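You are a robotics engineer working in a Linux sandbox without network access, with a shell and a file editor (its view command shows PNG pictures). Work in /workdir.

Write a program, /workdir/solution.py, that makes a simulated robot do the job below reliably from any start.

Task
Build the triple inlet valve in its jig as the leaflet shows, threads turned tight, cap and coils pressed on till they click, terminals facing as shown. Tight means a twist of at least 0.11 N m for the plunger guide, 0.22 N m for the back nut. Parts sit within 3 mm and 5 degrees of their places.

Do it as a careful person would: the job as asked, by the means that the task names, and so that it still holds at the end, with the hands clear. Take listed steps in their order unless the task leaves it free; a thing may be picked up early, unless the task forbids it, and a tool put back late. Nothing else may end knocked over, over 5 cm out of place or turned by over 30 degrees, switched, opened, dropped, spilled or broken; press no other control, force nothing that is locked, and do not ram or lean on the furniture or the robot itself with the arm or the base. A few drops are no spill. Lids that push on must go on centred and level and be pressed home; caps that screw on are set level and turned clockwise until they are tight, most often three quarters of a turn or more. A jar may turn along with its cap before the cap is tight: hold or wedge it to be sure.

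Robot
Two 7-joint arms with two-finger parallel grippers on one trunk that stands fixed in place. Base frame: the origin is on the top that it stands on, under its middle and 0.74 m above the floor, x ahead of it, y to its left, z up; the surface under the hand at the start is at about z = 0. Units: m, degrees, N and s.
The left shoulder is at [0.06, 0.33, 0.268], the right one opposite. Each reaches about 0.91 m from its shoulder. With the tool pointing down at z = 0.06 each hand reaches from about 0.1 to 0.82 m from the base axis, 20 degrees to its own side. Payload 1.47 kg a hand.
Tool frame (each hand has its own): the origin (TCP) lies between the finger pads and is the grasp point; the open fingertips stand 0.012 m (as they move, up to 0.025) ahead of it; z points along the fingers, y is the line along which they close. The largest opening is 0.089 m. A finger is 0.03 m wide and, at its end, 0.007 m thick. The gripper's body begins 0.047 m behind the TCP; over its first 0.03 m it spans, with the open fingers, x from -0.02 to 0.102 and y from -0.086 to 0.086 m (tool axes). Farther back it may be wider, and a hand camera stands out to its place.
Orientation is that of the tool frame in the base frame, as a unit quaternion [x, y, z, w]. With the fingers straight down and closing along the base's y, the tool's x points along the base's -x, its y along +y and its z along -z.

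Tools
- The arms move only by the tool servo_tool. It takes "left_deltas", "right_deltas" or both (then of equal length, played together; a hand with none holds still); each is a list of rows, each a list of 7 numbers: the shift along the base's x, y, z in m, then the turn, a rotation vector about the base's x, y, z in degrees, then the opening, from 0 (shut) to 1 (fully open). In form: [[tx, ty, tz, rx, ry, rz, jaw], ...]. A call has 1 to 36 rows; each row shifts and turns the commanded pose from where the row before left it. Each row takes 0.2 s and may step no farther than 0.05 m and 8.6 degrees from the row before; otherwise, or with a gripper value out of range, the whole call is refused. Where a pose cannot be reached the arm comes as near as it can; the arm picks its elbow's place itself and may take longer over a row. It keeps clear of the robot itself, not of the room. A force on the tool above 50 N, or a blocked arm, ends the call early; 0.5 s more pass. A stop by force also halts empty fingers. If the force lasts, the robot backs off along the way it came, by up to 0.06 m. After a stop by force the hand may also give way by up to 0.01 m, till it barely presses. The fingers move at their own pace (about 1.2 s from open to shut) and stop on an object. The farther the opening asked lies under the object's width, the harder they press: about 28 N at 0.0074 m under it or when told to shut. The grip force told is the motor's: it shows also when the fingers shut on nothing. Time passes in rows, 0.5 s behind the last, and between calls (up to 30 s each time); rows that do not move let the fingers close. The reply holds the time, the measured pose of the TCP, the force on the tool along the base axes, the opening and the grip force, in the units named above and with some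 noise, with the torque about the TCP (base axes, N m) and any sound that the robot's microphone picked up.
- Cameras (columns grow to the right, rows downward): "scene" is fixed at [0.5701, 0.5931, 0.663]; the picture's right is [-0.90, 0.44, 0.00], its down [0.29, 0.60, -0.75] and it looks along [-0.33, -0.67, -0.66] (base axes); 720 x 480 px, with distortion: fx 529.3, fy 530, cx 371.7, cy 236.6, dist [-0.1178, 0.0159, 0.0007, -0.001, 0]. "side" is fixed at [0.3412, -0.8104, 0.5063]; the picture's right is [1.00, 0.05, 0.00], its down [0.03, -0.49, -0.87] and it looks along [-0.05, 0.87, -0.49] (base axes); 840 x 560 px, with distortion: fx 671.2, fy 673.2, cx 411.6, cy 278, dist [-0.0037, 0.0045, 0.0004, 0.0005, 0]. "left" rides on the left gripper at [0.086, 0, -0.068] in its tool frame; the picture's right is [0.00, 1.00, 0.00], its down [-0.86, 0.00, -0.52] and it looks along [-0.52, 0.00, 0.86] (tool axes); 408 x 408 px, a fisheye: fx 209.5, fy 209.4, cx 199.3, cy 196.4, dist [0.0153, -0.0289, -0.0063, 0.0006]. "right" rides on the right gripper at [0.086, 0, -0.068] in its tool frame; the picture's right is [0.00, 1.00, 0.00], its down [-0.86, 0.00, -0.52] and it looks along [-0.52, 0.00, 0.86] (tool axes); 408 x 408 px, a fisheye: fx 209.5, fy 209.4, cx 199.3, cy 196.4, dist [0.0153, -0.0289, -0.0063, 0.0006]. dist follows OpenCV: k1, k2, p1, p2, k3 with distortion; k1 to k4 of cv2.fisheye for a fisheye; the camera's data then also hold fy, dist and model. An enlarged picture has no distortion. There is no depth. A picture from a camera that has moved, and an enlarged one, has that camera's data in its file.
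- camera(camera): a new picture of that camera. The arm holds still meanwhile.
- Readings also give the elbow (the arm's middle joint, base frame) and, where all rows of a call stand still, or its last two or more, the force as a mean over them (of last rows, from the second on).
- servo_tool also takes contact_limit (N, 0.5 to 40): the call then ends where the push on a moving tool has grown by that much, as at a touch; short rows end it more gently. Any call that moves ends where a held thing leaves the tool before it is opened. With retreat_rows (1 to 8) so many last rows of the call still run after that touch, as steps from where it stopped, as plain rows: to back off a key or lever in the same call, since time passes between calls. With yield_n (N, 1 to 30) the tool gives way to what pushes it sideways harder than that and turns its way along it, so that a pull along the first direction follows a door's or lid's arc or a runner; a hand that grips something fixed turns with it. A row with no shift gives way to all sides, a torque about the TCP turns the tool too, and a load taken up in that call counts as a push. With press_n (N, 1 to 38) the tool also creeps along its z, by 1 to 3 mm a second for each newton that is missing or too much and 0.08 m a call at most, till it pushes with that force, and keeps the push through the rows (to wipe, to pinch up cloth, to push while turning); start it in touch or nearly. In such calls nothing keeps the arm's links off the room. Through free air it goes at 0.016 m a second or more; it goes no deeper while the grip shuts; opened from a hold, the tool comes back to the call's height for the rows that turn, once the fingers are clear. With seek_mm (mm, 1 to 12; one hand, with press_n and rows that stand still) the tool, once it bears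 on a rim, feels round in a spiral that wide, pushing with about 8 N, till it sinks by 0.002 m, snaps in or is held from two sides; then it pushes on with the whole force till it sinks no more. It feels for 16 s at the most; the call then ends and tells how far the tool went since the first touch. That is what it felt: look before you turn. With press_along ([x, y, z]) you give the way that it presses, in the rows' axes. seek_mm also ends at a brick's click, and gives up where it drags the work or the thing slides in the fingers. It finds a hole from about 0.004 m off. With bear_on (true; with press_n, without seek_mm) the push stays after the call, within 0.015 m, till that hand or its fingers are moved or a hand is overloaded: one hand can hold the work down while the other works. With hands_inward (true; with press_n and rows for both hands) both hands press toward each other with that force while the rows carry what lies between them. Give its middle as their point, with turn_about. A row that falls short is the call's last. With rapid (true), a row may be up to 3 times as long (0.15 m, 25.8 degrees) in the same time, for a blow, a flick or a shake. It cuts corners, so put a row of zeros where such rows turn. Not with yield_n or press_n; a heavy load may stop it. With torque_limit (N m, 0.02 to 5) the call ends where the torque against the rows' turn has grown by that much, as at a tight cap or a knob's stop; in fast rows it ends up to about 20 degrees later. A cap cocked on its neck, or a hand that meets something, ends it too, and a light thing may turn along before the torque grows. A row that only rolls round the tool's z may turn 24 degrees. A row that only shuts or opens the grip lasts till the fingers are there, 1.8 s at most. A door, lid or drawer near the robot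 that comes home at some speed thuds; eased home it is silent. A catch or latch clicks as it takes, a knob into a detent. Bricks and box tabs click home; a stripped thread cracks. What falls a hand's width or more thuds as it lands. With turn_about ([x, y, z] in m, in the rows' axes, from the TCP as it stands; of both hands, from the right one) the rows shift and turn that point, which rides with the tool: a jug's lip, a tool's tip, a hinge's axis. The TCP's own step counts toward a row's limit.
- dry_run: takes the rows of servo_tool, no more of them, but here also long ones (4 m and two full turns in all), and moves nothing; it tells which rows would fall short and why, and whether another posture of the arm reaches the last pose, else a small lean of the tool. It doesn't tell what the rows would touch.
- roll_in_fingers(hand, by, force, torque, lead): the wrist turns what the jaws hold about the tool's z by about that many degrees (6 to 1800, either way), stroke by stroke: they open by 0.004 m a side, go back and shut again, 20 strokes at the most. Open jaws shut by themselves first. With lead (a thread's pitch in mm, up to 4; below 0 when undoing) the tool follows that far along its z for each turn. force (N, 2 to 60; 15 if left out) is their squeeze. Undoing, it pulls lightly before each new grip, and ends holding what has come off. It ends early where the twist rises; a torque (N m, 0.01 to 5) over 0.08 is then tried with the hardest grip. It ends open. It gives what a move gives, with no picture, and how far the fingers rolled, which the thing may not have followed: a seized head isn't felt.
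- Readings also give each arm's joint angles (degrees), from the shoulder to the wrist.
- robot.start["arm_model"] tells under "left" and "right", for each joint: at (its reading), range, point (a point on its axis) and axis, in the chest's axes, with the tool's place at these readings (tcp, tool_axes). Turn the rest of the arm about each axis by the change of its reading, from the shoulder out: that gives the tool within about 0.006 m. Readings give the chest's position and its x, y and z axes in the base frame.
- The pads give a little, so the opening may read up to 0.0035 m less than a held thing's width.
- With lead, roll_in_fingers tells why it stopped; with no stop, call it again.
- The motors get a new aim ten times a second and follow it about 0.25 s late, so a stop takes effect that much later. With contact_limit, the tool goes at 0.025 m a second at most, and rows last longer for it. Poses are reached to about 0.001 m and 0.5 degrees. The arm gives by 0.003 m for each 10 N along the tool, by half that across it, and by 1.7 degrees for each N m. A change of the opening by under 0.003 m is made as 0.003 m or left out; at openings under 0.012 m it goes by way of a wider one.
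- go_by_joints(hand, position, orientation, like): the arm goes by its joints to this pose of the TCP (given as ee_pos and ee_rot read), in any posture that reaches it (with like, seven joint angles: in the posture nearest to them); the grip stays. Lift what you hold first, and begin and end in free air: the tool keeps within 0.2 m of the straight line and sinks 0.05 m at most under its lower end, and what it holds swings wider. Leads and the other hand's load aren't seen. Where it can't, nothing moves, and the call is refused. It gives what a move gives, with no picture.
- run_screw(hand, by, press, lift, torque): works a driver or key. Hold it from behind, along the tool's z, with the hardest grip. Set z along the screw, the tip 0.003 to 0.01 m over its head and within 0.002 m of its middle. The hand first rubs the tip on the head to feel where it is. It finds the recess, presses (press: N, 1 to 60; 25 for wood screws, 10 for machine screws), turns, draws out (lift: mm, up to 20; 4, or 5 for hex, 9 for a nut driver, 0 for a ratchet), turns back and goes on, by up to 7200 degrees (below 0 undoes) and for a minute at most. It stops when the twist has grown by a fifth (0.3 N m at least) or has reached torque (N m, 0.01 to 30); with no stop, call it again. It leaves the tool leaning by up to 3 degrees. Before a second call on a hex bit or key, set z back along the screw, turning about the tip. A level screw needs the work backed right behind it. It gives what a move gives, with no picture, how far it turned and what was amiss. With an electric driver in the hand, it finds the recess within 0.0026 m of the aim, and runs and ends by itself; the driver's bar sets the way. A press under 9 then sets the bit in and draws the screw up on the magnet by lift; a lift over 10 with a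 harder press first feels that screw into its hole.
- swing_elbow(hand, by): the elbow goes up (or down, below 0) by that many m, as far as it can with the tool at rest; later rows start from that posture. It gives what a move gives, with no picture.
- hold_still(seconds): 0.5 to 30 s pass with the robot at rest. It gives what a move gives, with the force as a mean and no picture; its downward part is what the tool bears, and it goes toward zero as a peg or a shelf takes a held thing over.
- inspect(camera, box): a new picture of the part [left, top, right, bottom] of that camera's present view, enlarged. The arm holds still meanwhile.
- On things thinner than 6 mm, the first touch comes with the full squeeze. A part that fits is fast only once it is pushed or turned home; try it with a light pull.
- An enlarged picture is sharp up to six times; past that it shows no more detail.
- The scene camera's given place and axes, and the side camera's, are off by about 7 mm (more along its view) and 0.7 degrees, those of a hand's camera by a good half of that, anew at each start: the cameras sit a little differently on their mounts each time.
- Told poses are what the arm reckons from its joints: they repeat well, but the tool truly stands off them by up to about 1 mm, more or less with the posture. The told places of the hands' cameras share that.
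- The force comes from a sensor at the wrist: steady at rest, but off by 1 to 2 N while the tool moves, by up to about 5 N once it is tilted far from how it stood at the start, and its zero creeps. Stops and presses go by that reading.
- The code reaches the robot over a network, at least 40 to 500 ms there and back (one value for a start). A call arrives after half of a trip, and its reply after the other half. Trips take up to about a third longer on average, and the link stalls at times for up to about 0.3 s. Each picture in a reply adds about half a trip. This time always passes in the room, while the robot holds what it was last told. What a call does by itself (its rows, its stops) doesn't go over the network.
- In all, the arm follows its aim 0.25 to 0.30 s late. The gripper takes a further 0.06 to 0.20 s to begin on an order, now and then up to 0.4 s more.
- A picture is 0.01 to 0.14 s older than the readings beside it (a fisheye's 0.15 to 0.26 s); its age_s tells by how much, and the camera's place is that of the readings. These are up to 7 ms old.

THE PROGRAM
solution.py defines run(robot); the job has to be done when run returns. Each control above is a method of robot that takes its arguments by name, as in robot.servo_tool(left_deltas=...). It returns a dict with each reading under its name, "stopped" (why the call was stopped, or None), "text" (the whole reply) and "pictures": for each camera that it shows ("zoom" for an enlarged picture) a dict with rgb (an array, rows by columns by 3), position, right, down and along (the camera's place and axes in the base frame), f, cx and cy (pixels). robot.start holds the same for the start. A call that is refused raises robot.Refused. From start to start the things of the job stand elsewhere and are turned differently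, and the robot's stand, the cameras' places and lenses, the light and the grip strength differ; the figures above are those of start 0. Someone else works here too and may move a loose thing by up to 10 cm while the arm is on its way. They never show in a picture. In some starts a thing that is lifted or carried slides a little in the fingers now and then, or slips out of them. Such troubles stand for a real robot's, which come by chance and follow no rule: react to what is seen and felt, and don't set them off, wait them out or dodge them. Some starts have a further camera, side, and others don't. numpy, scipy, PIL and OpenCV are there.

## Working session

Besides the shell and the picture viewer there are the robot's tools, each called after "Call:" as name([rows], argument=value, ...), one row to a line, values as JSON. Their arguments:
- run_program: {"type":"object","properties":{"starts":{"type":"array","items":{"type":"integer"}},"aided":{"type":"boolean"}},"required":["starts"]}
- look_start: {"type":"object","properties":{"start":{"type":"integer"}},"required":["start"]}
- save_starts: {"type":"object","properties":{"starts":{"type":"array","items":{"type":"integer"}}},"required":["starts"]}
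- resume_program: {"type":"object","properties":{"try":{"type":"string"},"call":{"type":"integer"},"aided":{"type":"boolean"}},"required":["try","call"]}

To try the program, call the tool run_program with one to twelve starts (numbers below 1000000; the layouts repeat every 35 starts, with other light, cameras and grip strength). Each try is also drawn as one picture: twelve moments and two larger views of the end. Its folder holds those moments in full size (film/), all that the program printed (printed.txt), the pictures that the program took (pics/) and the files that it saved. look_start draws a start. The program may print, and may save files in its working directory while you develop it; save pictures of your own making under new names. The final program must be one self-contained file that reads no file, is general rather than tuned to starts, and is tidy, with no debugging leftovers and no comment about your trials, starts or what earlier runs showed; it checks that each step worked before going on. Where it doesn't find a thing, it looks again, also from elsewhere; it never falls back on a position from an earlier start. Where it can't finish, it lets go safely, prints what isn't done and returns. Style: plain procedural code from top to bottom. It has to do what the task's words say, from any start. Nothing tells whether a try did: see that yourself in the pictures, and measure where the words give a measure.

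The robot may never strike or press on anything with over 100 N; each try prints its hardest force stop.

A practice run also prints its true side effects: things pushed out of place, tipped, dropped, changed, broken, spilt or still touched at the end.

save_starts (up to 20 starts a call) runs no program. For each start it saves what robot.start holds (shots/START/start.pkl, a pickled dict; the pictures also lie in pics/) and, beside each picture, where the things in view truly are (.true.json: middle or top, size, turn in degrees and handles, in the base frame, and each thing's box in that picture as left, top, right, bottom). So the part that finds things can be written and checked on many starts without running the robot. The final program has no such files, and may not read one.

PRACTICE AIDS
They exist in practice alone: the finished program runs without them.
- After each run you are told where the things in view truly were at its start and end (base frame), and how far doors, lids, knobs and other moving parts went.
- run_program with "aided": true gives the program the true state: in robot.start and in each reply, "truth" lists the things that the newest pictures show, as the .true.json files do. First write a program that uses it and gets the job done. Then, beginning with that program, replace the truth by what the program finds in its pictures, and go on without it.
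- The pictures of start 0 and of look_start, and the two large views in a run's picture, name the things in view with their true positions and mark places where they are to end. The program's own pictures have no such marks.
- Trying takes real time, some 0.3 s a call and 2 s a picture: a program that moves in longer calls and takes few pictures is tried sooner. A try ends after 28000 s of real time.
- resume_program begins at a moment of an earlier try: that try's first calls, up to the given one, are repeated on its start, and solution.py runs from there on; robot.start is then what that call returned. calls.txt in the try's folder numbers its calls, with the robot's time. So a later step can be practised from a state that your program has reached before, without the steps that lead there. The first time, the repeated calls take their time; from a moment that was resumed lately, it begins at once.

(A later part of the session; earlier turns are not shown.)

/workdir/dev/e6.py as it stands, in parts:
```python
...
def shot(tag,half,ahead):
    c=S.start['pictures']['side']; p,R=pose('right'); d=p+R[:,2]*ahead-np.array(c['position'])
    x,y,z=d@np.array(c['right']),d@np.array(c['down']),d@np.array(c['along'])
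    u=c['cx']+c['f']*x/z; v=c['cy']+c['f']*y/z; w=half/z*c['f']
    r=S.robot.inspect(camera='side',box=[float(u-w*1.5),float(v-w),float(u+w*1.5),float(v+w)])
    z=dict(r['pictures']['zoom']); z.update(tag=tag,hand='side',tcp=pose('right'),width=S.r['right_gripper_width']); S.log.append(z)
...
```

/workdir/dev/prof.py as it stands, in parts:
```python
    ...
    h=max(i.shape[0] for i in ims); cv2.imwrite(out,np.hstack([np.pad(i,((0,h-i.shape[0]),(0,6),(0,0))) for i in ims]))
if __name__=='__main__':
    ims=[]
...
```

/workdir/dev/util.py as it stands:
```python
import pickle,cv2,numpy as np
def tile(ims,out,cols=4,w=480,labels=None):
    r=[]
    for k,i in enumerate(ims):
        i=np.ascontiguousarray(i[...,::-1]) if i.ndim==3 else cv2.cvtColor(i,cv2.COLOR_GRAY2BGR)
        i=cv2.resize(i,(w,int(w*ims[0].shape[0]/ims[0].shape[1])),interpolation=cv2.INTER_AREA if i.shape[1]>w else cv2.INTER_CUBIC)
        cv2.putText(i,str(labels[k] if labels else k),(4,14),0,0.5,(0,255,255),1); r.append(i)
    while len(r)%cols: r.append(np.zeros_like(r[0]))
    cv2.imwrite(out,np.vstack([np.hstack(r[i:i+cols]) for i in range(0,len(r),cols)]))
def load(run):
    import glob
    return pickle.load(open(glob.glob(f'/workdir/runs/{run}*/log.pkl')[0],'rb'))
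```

View /workdir/dev/a.png

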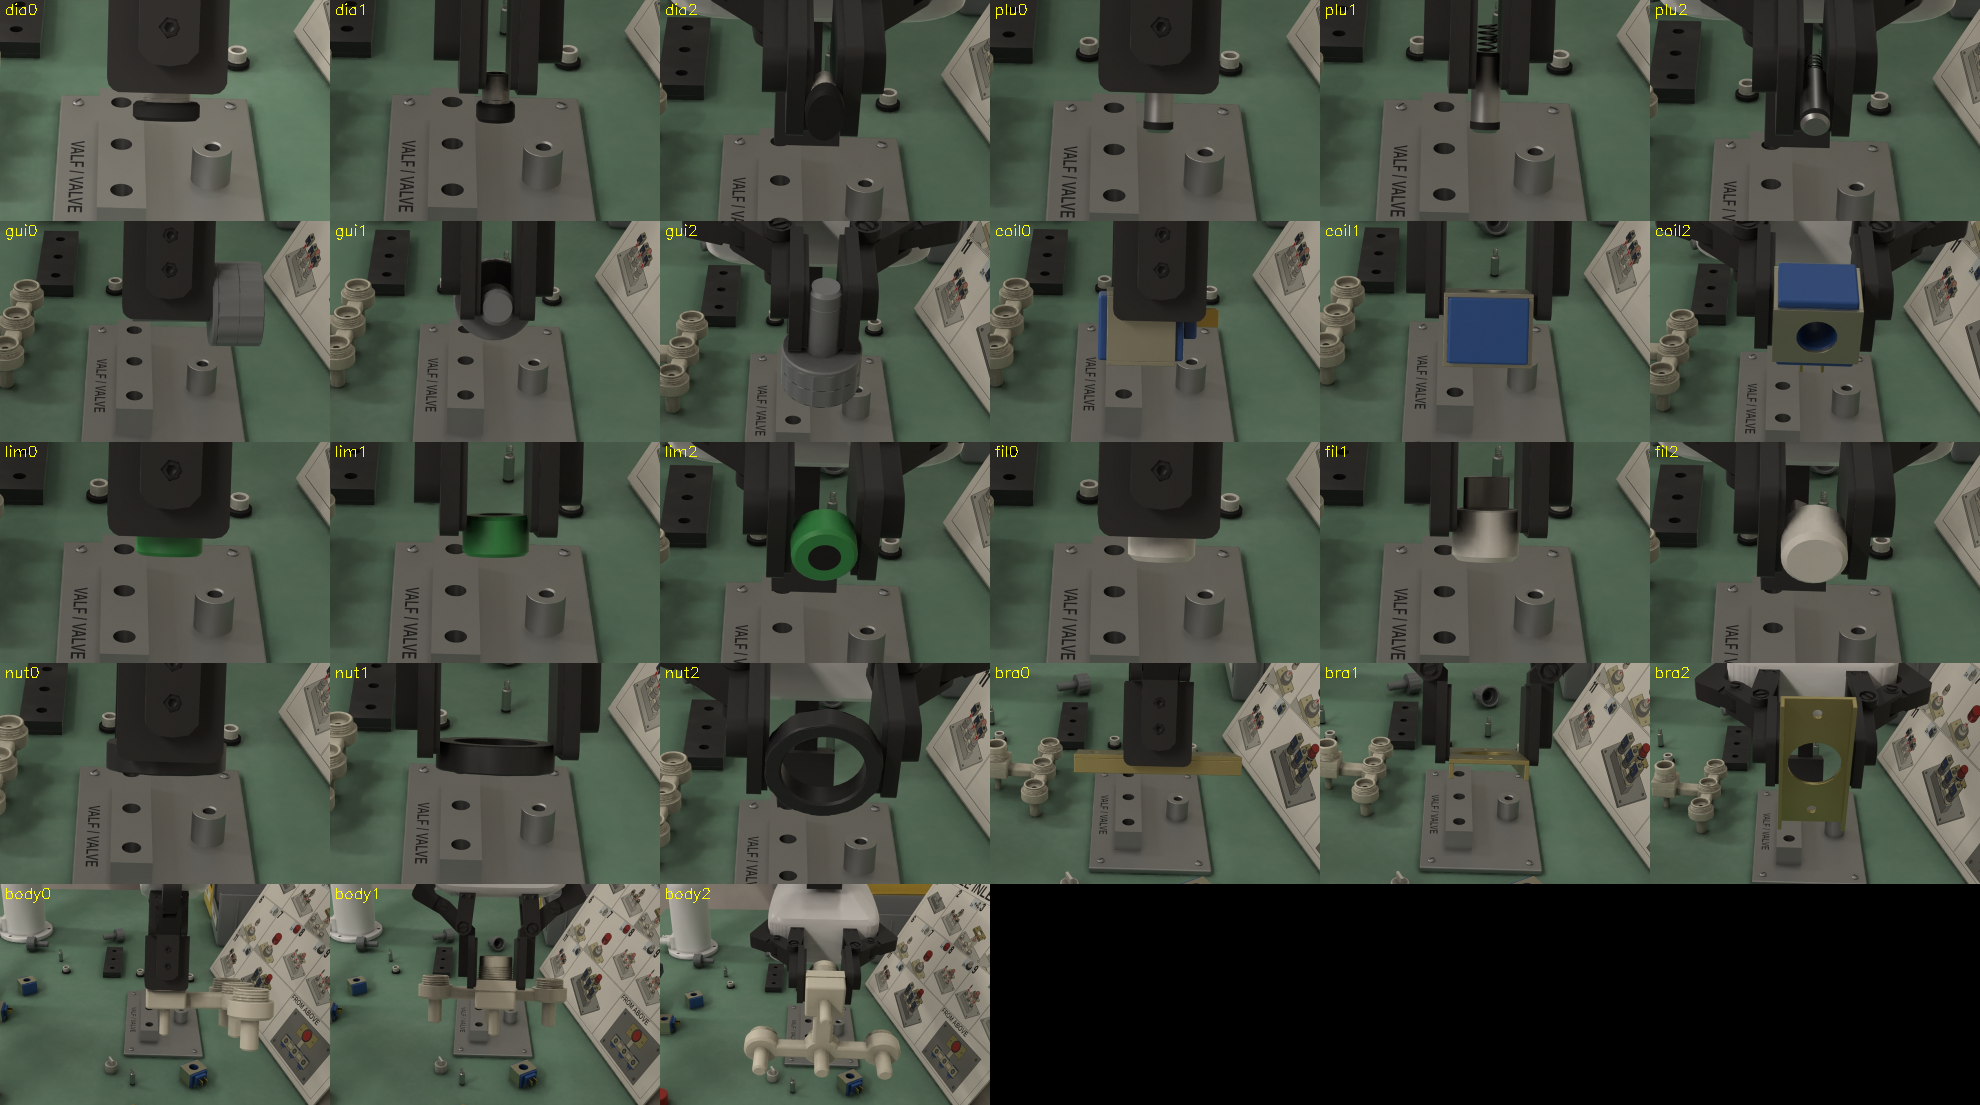

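View /workdir/dev/b.png

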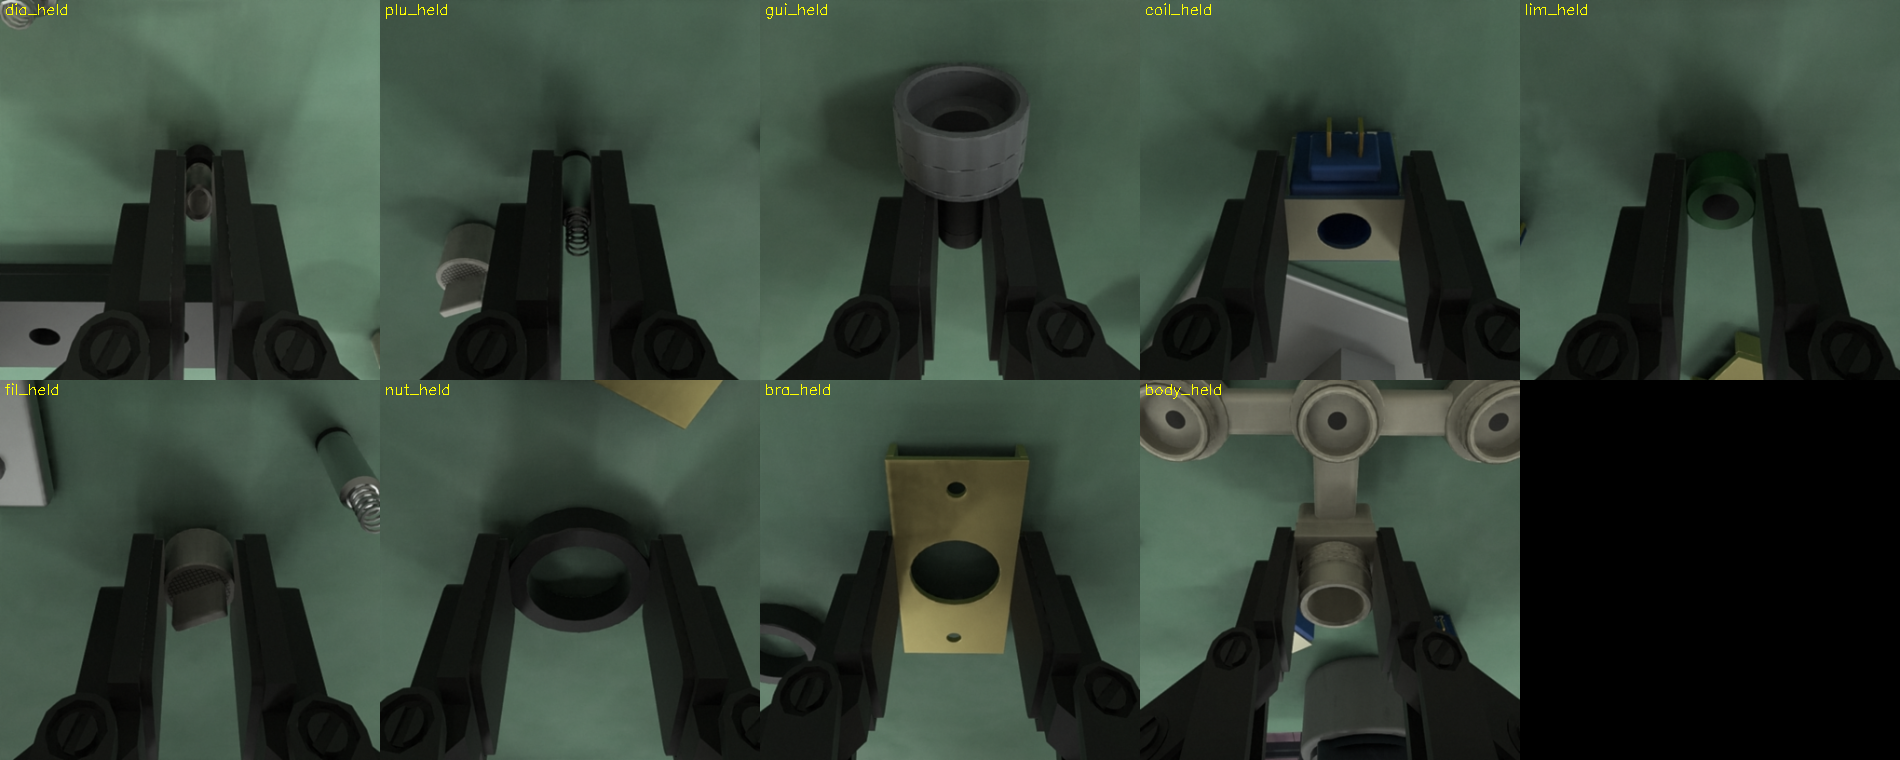

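```bash
cd /workdir; cat > dev/rect.py <<'E'
import sys; sys.path.insert(0,'/workdir/dev')
from util import *
def rect(z,O,ex,ey,xr,yr,s,c=None,step=5):
    xs=np.arange(xr[0],xr[1],1/s); ys=np.arange(yr[1],yr[0],-1/s); X,Y=np.meshgrid(xs,ys)
    P=np.array(O)+X[...,None]*np.array(ex)+Y[...,None]*np.array(ey)
    A=np.column_stack([z['right'],z['down'],z['along']]).astype(float); p=np.array(z['position'])*1000
    if c is not None:
        from scipy.spatial.transform import Rotation as Rot
        p=p+A@c[:3]*1000; A=A@Rot.from_rotvec(c[3:]).as_matrix()
    q=(P-p)@A
    im=cv2.remap(z['rgb'],(q[...,0]/q[...,2]*z['f']+z['cx']).astype(np.float32),(q[...,1]/q[...,2]*z['f']+z['cy']).astype(np.float32),cv2.INTER_CUBIC)
    im=np.ascontiguousarray((255*(im/255.)**0.65).astype(np.uint8)[...,::-1])
    for x in range(int(np.ceil(xr[0]/step))*step,int(xr[1]),step):
        cv2.putText(im,str(x),(int((x-xr[0])*s)-6,10),0,0.35,(0,255,255))
        for y in range(int(np.ceil(yr[0]/step))*step,int(yr[1]),step):
            cv2.circle(im,(int(round((x-xr[0])*s)),int(round((yr[1]-y)*s))),1,(0,0,255),-1); cv2.putText(im,str(y),(0,int((yr[1]-y)*s)+4),0,0.35,(0,255,255))
    return im
def grid(ims,out,cols):
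    h=max(i.shape[0] for i in ims); w=max(i.shape[1] for i in ims); r=[np.pad(i,((0,h-i.shape[0]+3),(0,w-i.shape[1]+3),(0,0))) for i in ims]
    while len(r)%cols: r.append(r[0]*0)
    cv2.imwrite(out,np.vstack([np.hstack(r[i:i+cols]) for i in range(0,len(r),cols)]))
if __name__=='__main__':
    L={z['tag']:z for z in load('012')}; ims=[]
    for t,s in (('dia0',10),('plu1',10),('gui0',10),('coil0',10),('fil1',10),('bra1',10)):
        z=L[t]; p,R=z['tcp']; ex=R[:,0] if t[-1]=='0' else R[:,1]; ex=ex*np.sign(ex[0])
        ims.append(rect(z,p*1000+R[:,2]*25,ex,-R[:,2],(-28,38),(-24,26),s))
    grid(ims,'dev/a.png',3)
    ims=[]
    for t in ('body0','body1'):
        z=L[t]; p,R=z['tcp']; ex=R[:,0] if t[-1]=='0' else R[:,1]; ex=ex*np.sign(ex[0])
        ims.append(rect(z,p*1000+R[:,2]*25,ex,-R[:,2],(-30,90) if t[-1]=='0' else (-60,60),(-50,35),8))
    grid(ims,'dev/b.png',2)
E
python3 dev/rect.py
```

```text
(no output)
```

View /workdir/dev/a.png

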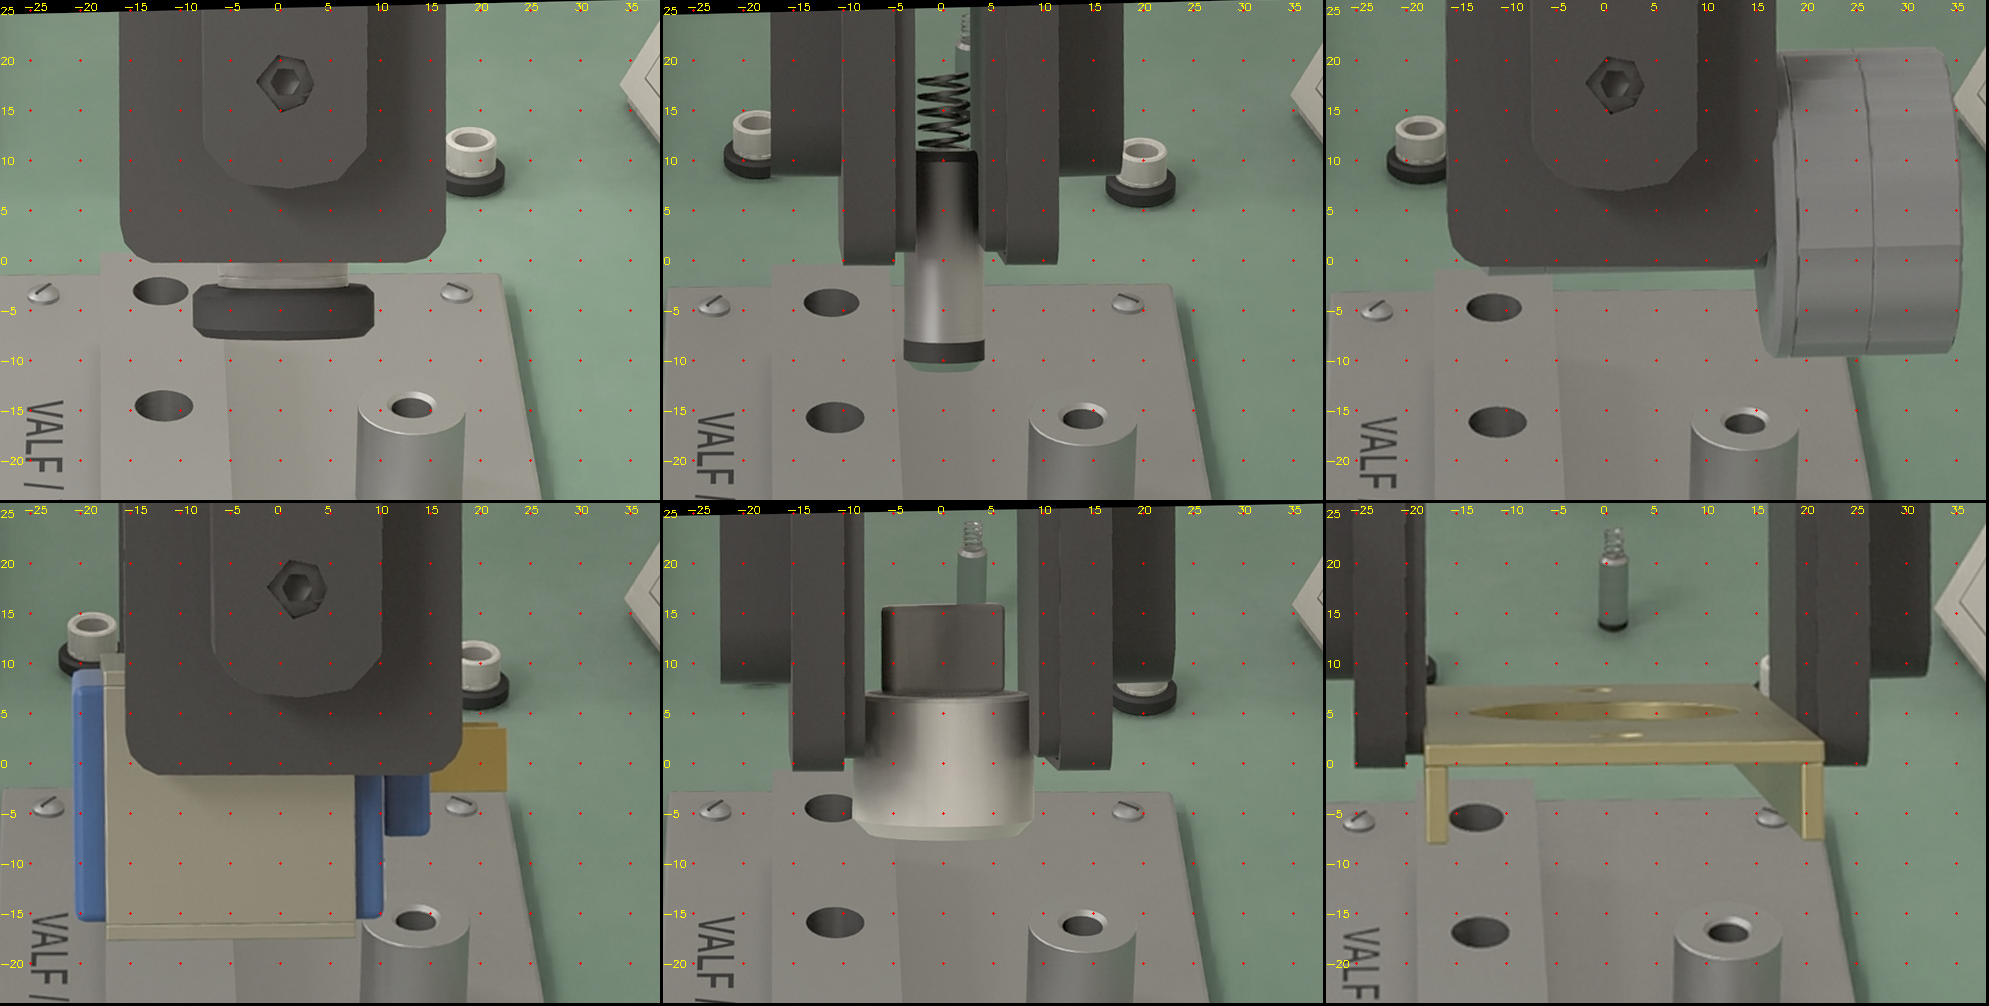

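View /workdir/dev/b.png

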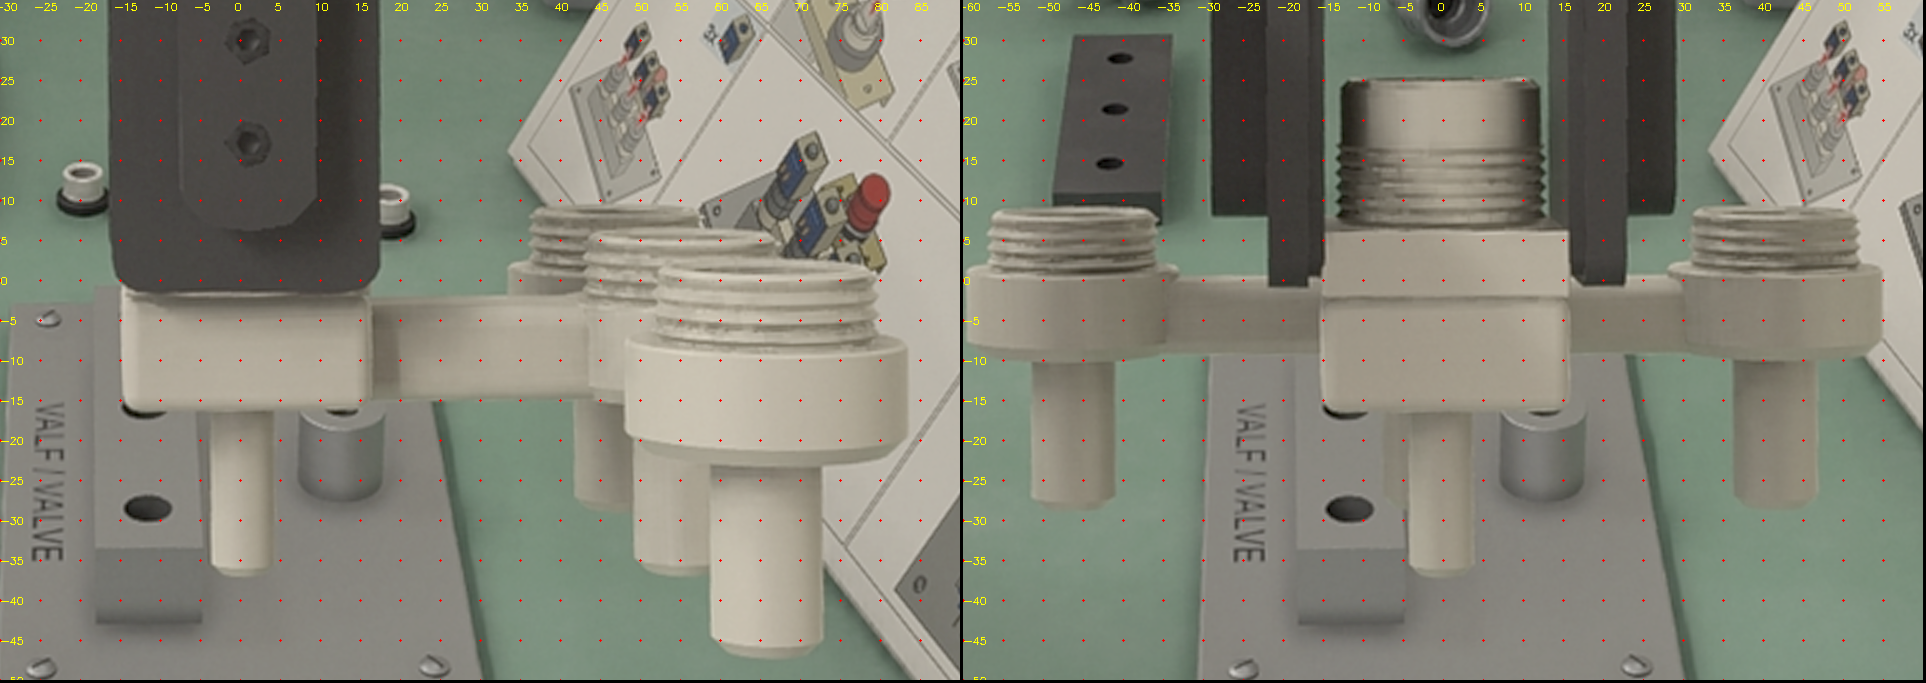

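```bash
mkdir -p /workdir/src; cd /workdir; python3 - <<'E'
import pickle,numpy as np,json
s=pickle.load(open('shots/0/start.pkl','rb'))
print(s.keys())
m=s['arm_model']['left']
print(json.dumps(m)[:1800])
for k in range(0,35):
    s=pickle.load(open(f'shots/{k}/start.pkl','rb'))
    if k%4==0: print(k,s['left_ee_pos'],s['right_ee_pos'],s['chest position'],s['left_joint angles'][6],s['right_joint angles'][6],s['arm_model']['left']['joints'][0]['point'] if 'joints' in s['arm_model']['left'] else '')
# mat chroma per camera
import cv2
for k in range(35):
    s=pickle.load(open(f'shots/{k}/start.pkl','rb')); o=[]
    for h in ('left','right'):
        im=cv2.GaussianBlur(s['pictures'][h]['rgb'][60:230,100:300].astype(np.float32),(0,0),1)+4; a=np.log(im[...,0]/im[...,1]); b=np.log(im[...,2]/im[...,1])
        H,_,_=np.histogram2d(a.ravel(),b.ravel(),bins=(35,45),range=((-.8,-.1),(-.7,.2))); H=cv2.GaussianBlur(H,(0,0),1); i,j=np.unravel_index(H.argmax(),H.shape); a0=-.79+.02*i; b0=-.69+.02*j
        m=np.hypot(a-a0,b-b0)<.1; o+=[round(float(x),2) for x in (np.median(a[m]),np.median(b[m]),a[m].std(),b[m].std(),np.median(im[...,1][m]),m.mean())]
    if k%2==0: print(k,o)
E
```

```text
dict_keys(['stopped', 'text', 'time', 'left_ee_pos', 'left_ee_rot', 'left_contact_force', 'left_torque', 'left_gripper_width', 'left_gripper_force', 'left_joint angles', 'left_elbow', 'right_ee_pos', 'right_ee_rot', 'right_contact_force', 'right_torque', 'right_gripper_width', 'right_gripper_force', 'right_joint angles', 'right_elbow', 'chest position', 'chest axes', 'pictures', 'arm_model'])
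{"at": [39.73, -13.53, -1.68, 117.8, -0.38, 75.71, -141.83], "range": [[-175.0, 175.0], [-116.0, 118.0], [-175.0, 175.0], [-3.0, 181.0], [-175.0, 175.0], [-95.0, 178.0], [-175.0, 175.0]], "point": [[0.06, 0.33, 0.0], [0.06, 0.33, 0.0], [0.0073, 0.3738, 0.2849], [0.0475, 0.3424, 0.2972], [0.3237, 0.1257, 0.2878], [0.3237, 0.1257, 0.2878], [0.3834, 0.0787, 0.1908]], "axis": [[0.0, 0.0, -1.0], [0.6392, 0.769, 0.0], [0.1798, -0.1495, -0.9723], [0.6171, 0.7869, -0.0069], [-0.7615, 0.5993, 0.2467], [0.6184, 0.7859, -0.0004], [0.0002, 0.0003, 1.0]], "slides": [false, false, false, false, false, false, false], "tcp": [0.3834, 0.0786, 0.041], "tool_axes": [[-1.0, 0.0004, 0.0002], [0.0004, 1.0, -0.0003], [-0.0002, -0.0003, -1.0]]}
0 [0.3835, 0.0786, 0.3091] [0.4104, -0.2131, 0.2725] [-0.0001, -0.0, 0.2679] -141.8 -137.9 
4 [0.4008, 0.5001, 0.261] [0.4556, 0.0816, 0.2762] [0.0, 0.0001, 0.268] 140.4 -132.9 
8 [0.0682, 0.7302, 0.3426] [0.4599, 0.0506, 0.2744] [-0.0001, 0.0001, 0.268] 91.7 -135.5 
12 [0.4585, -0.0619, 0.259] [0.384, -0.5128, 0.3244] [-0.0001, 0.0001, 0.2678] -134.4 139.9 
16 [0.4617, -0.0303, 0.2467] [0.3868, -0.4133, 0.3322] [0.0, -0.0, 0.2679] -135.8 147.2 
20 [0.4558, 0.47, 0.3388] [0.4624, -0.0155, 0.3128] [0.0001, -0.0001, 0.268] 151.9 -140.8 
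24 [0.4775, 0.4572, 0.2502] [0.3888, -0.0503, 0.3304] [-0.0, 0.0, 0.2681] 149.5 -140.2 
28 [0.4598, -0.0575, 0.2517] [0.1865, -0.71, 0.2798] [-0.0002, -0.0002, 0.2679] -134.9 108.6 
32 [0.4095, 0.2172, 0.2531] [0.3621, -0.1492, 0.3337] [0.0001, 0.0, 0.2678] -137.9 -138.8 
0 [-0.24, -0.18, 0.02, 0.01, 94.54, 0.57, -0.26, -0.17, 0.02, 0.01, 101.11, 0.72]
2 [-0.23, -0.17, 0.02, 0.01, 88.26, 0.45, -0.21, -0.14, 0.02, 0.01, 115.35, 0.62]
4 [-0.27, -0.13, 0.02, 0.01, 112.27, 0.82, -0.28, -0.15, 0.02, 0.01, 102.39, 0.41]
6 [-0.25, -0.12, 0.02, 0.01, 93.25, 0.49, -0.25, -0.13, 0.02, 0.01, 100.24, 0.88]
8 [-0.24, -0.15, 0.02, 0.01, 123.9, 0.96, -0.24, -0.15, 0.02, 0.01, 103.6, 0.76]
10 [-0.28, -0.14, 0.02, 0.01, 114.33, 0.7, -0.3, -0.14, 0.02, 0.01, 133.38, 0.77]
12 [-0.28, -0.18, 0.02, 0.01, 109.81, 0.61, -0.28, -0.18, 0.02, 0.01, 142.32, 0.87]
14 [-0.24, -0.15, 0.02, 0.01, 96.65, 0.7, -0.21, -0.16, 0.02, 0.01, 105.26, 0.63]
16 [-0.27, -0.12, 0.02, 0.01, 132.49, 0.44, -0.3, -0.11, 0.02, 0.02, 130.41, 0.88]
18 [-0.25, -0.17, 0.02, 0.01, 111.96, 0.79, -0.26, -0.13, 0.02, 0.01, 132.02, 0.89]
20 [-0.2, -0.2, 0.02, 0.01, 130.12, 0.66, -0.19, -0.21, 0.02, 0.01, 110.54, 0.44]
22 [-0.25, -0.16, 0.02, 0.01, 107.72, 0.64, -0.27, -0.14, 0.02, 0.01, 118.45, 0.78]
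24 [-0.23, -0.19, 0.02, 0.01, 98.25, 0.62, -0.21, -0.18, 0.02, 0.01, 124.55, 0.64]
26 [-0.23, -0.19, 0.02, 0.01, 100.38, 0.63, -0.24, -0.2, 0.02, 0.01, 119.32, 0.9]
28 [-0.21, -0.19, 0.02, 0.01, 101.91, 0.51, -0.18, -0.16, 0.02, 0.01, 99.42, 0.99]
30 [-0.31, -0.14, 0.02, 0.01, 81.01, 0.69, -0.29, -0.16, 0.02, 0.01, 96.86, 0.75]
32 [-0.29, -0.13, 0.02, 0.01, 99.51, 0.82, -0.26, -0.11, 0.02, 0.02, 98.97, 0.64]
34 [-0.25, -0.19, 0.02, 0.01, 102.55, 0.62, -0.26, -0.2, 0.02, 0.01, 115.98, 0.71]
```

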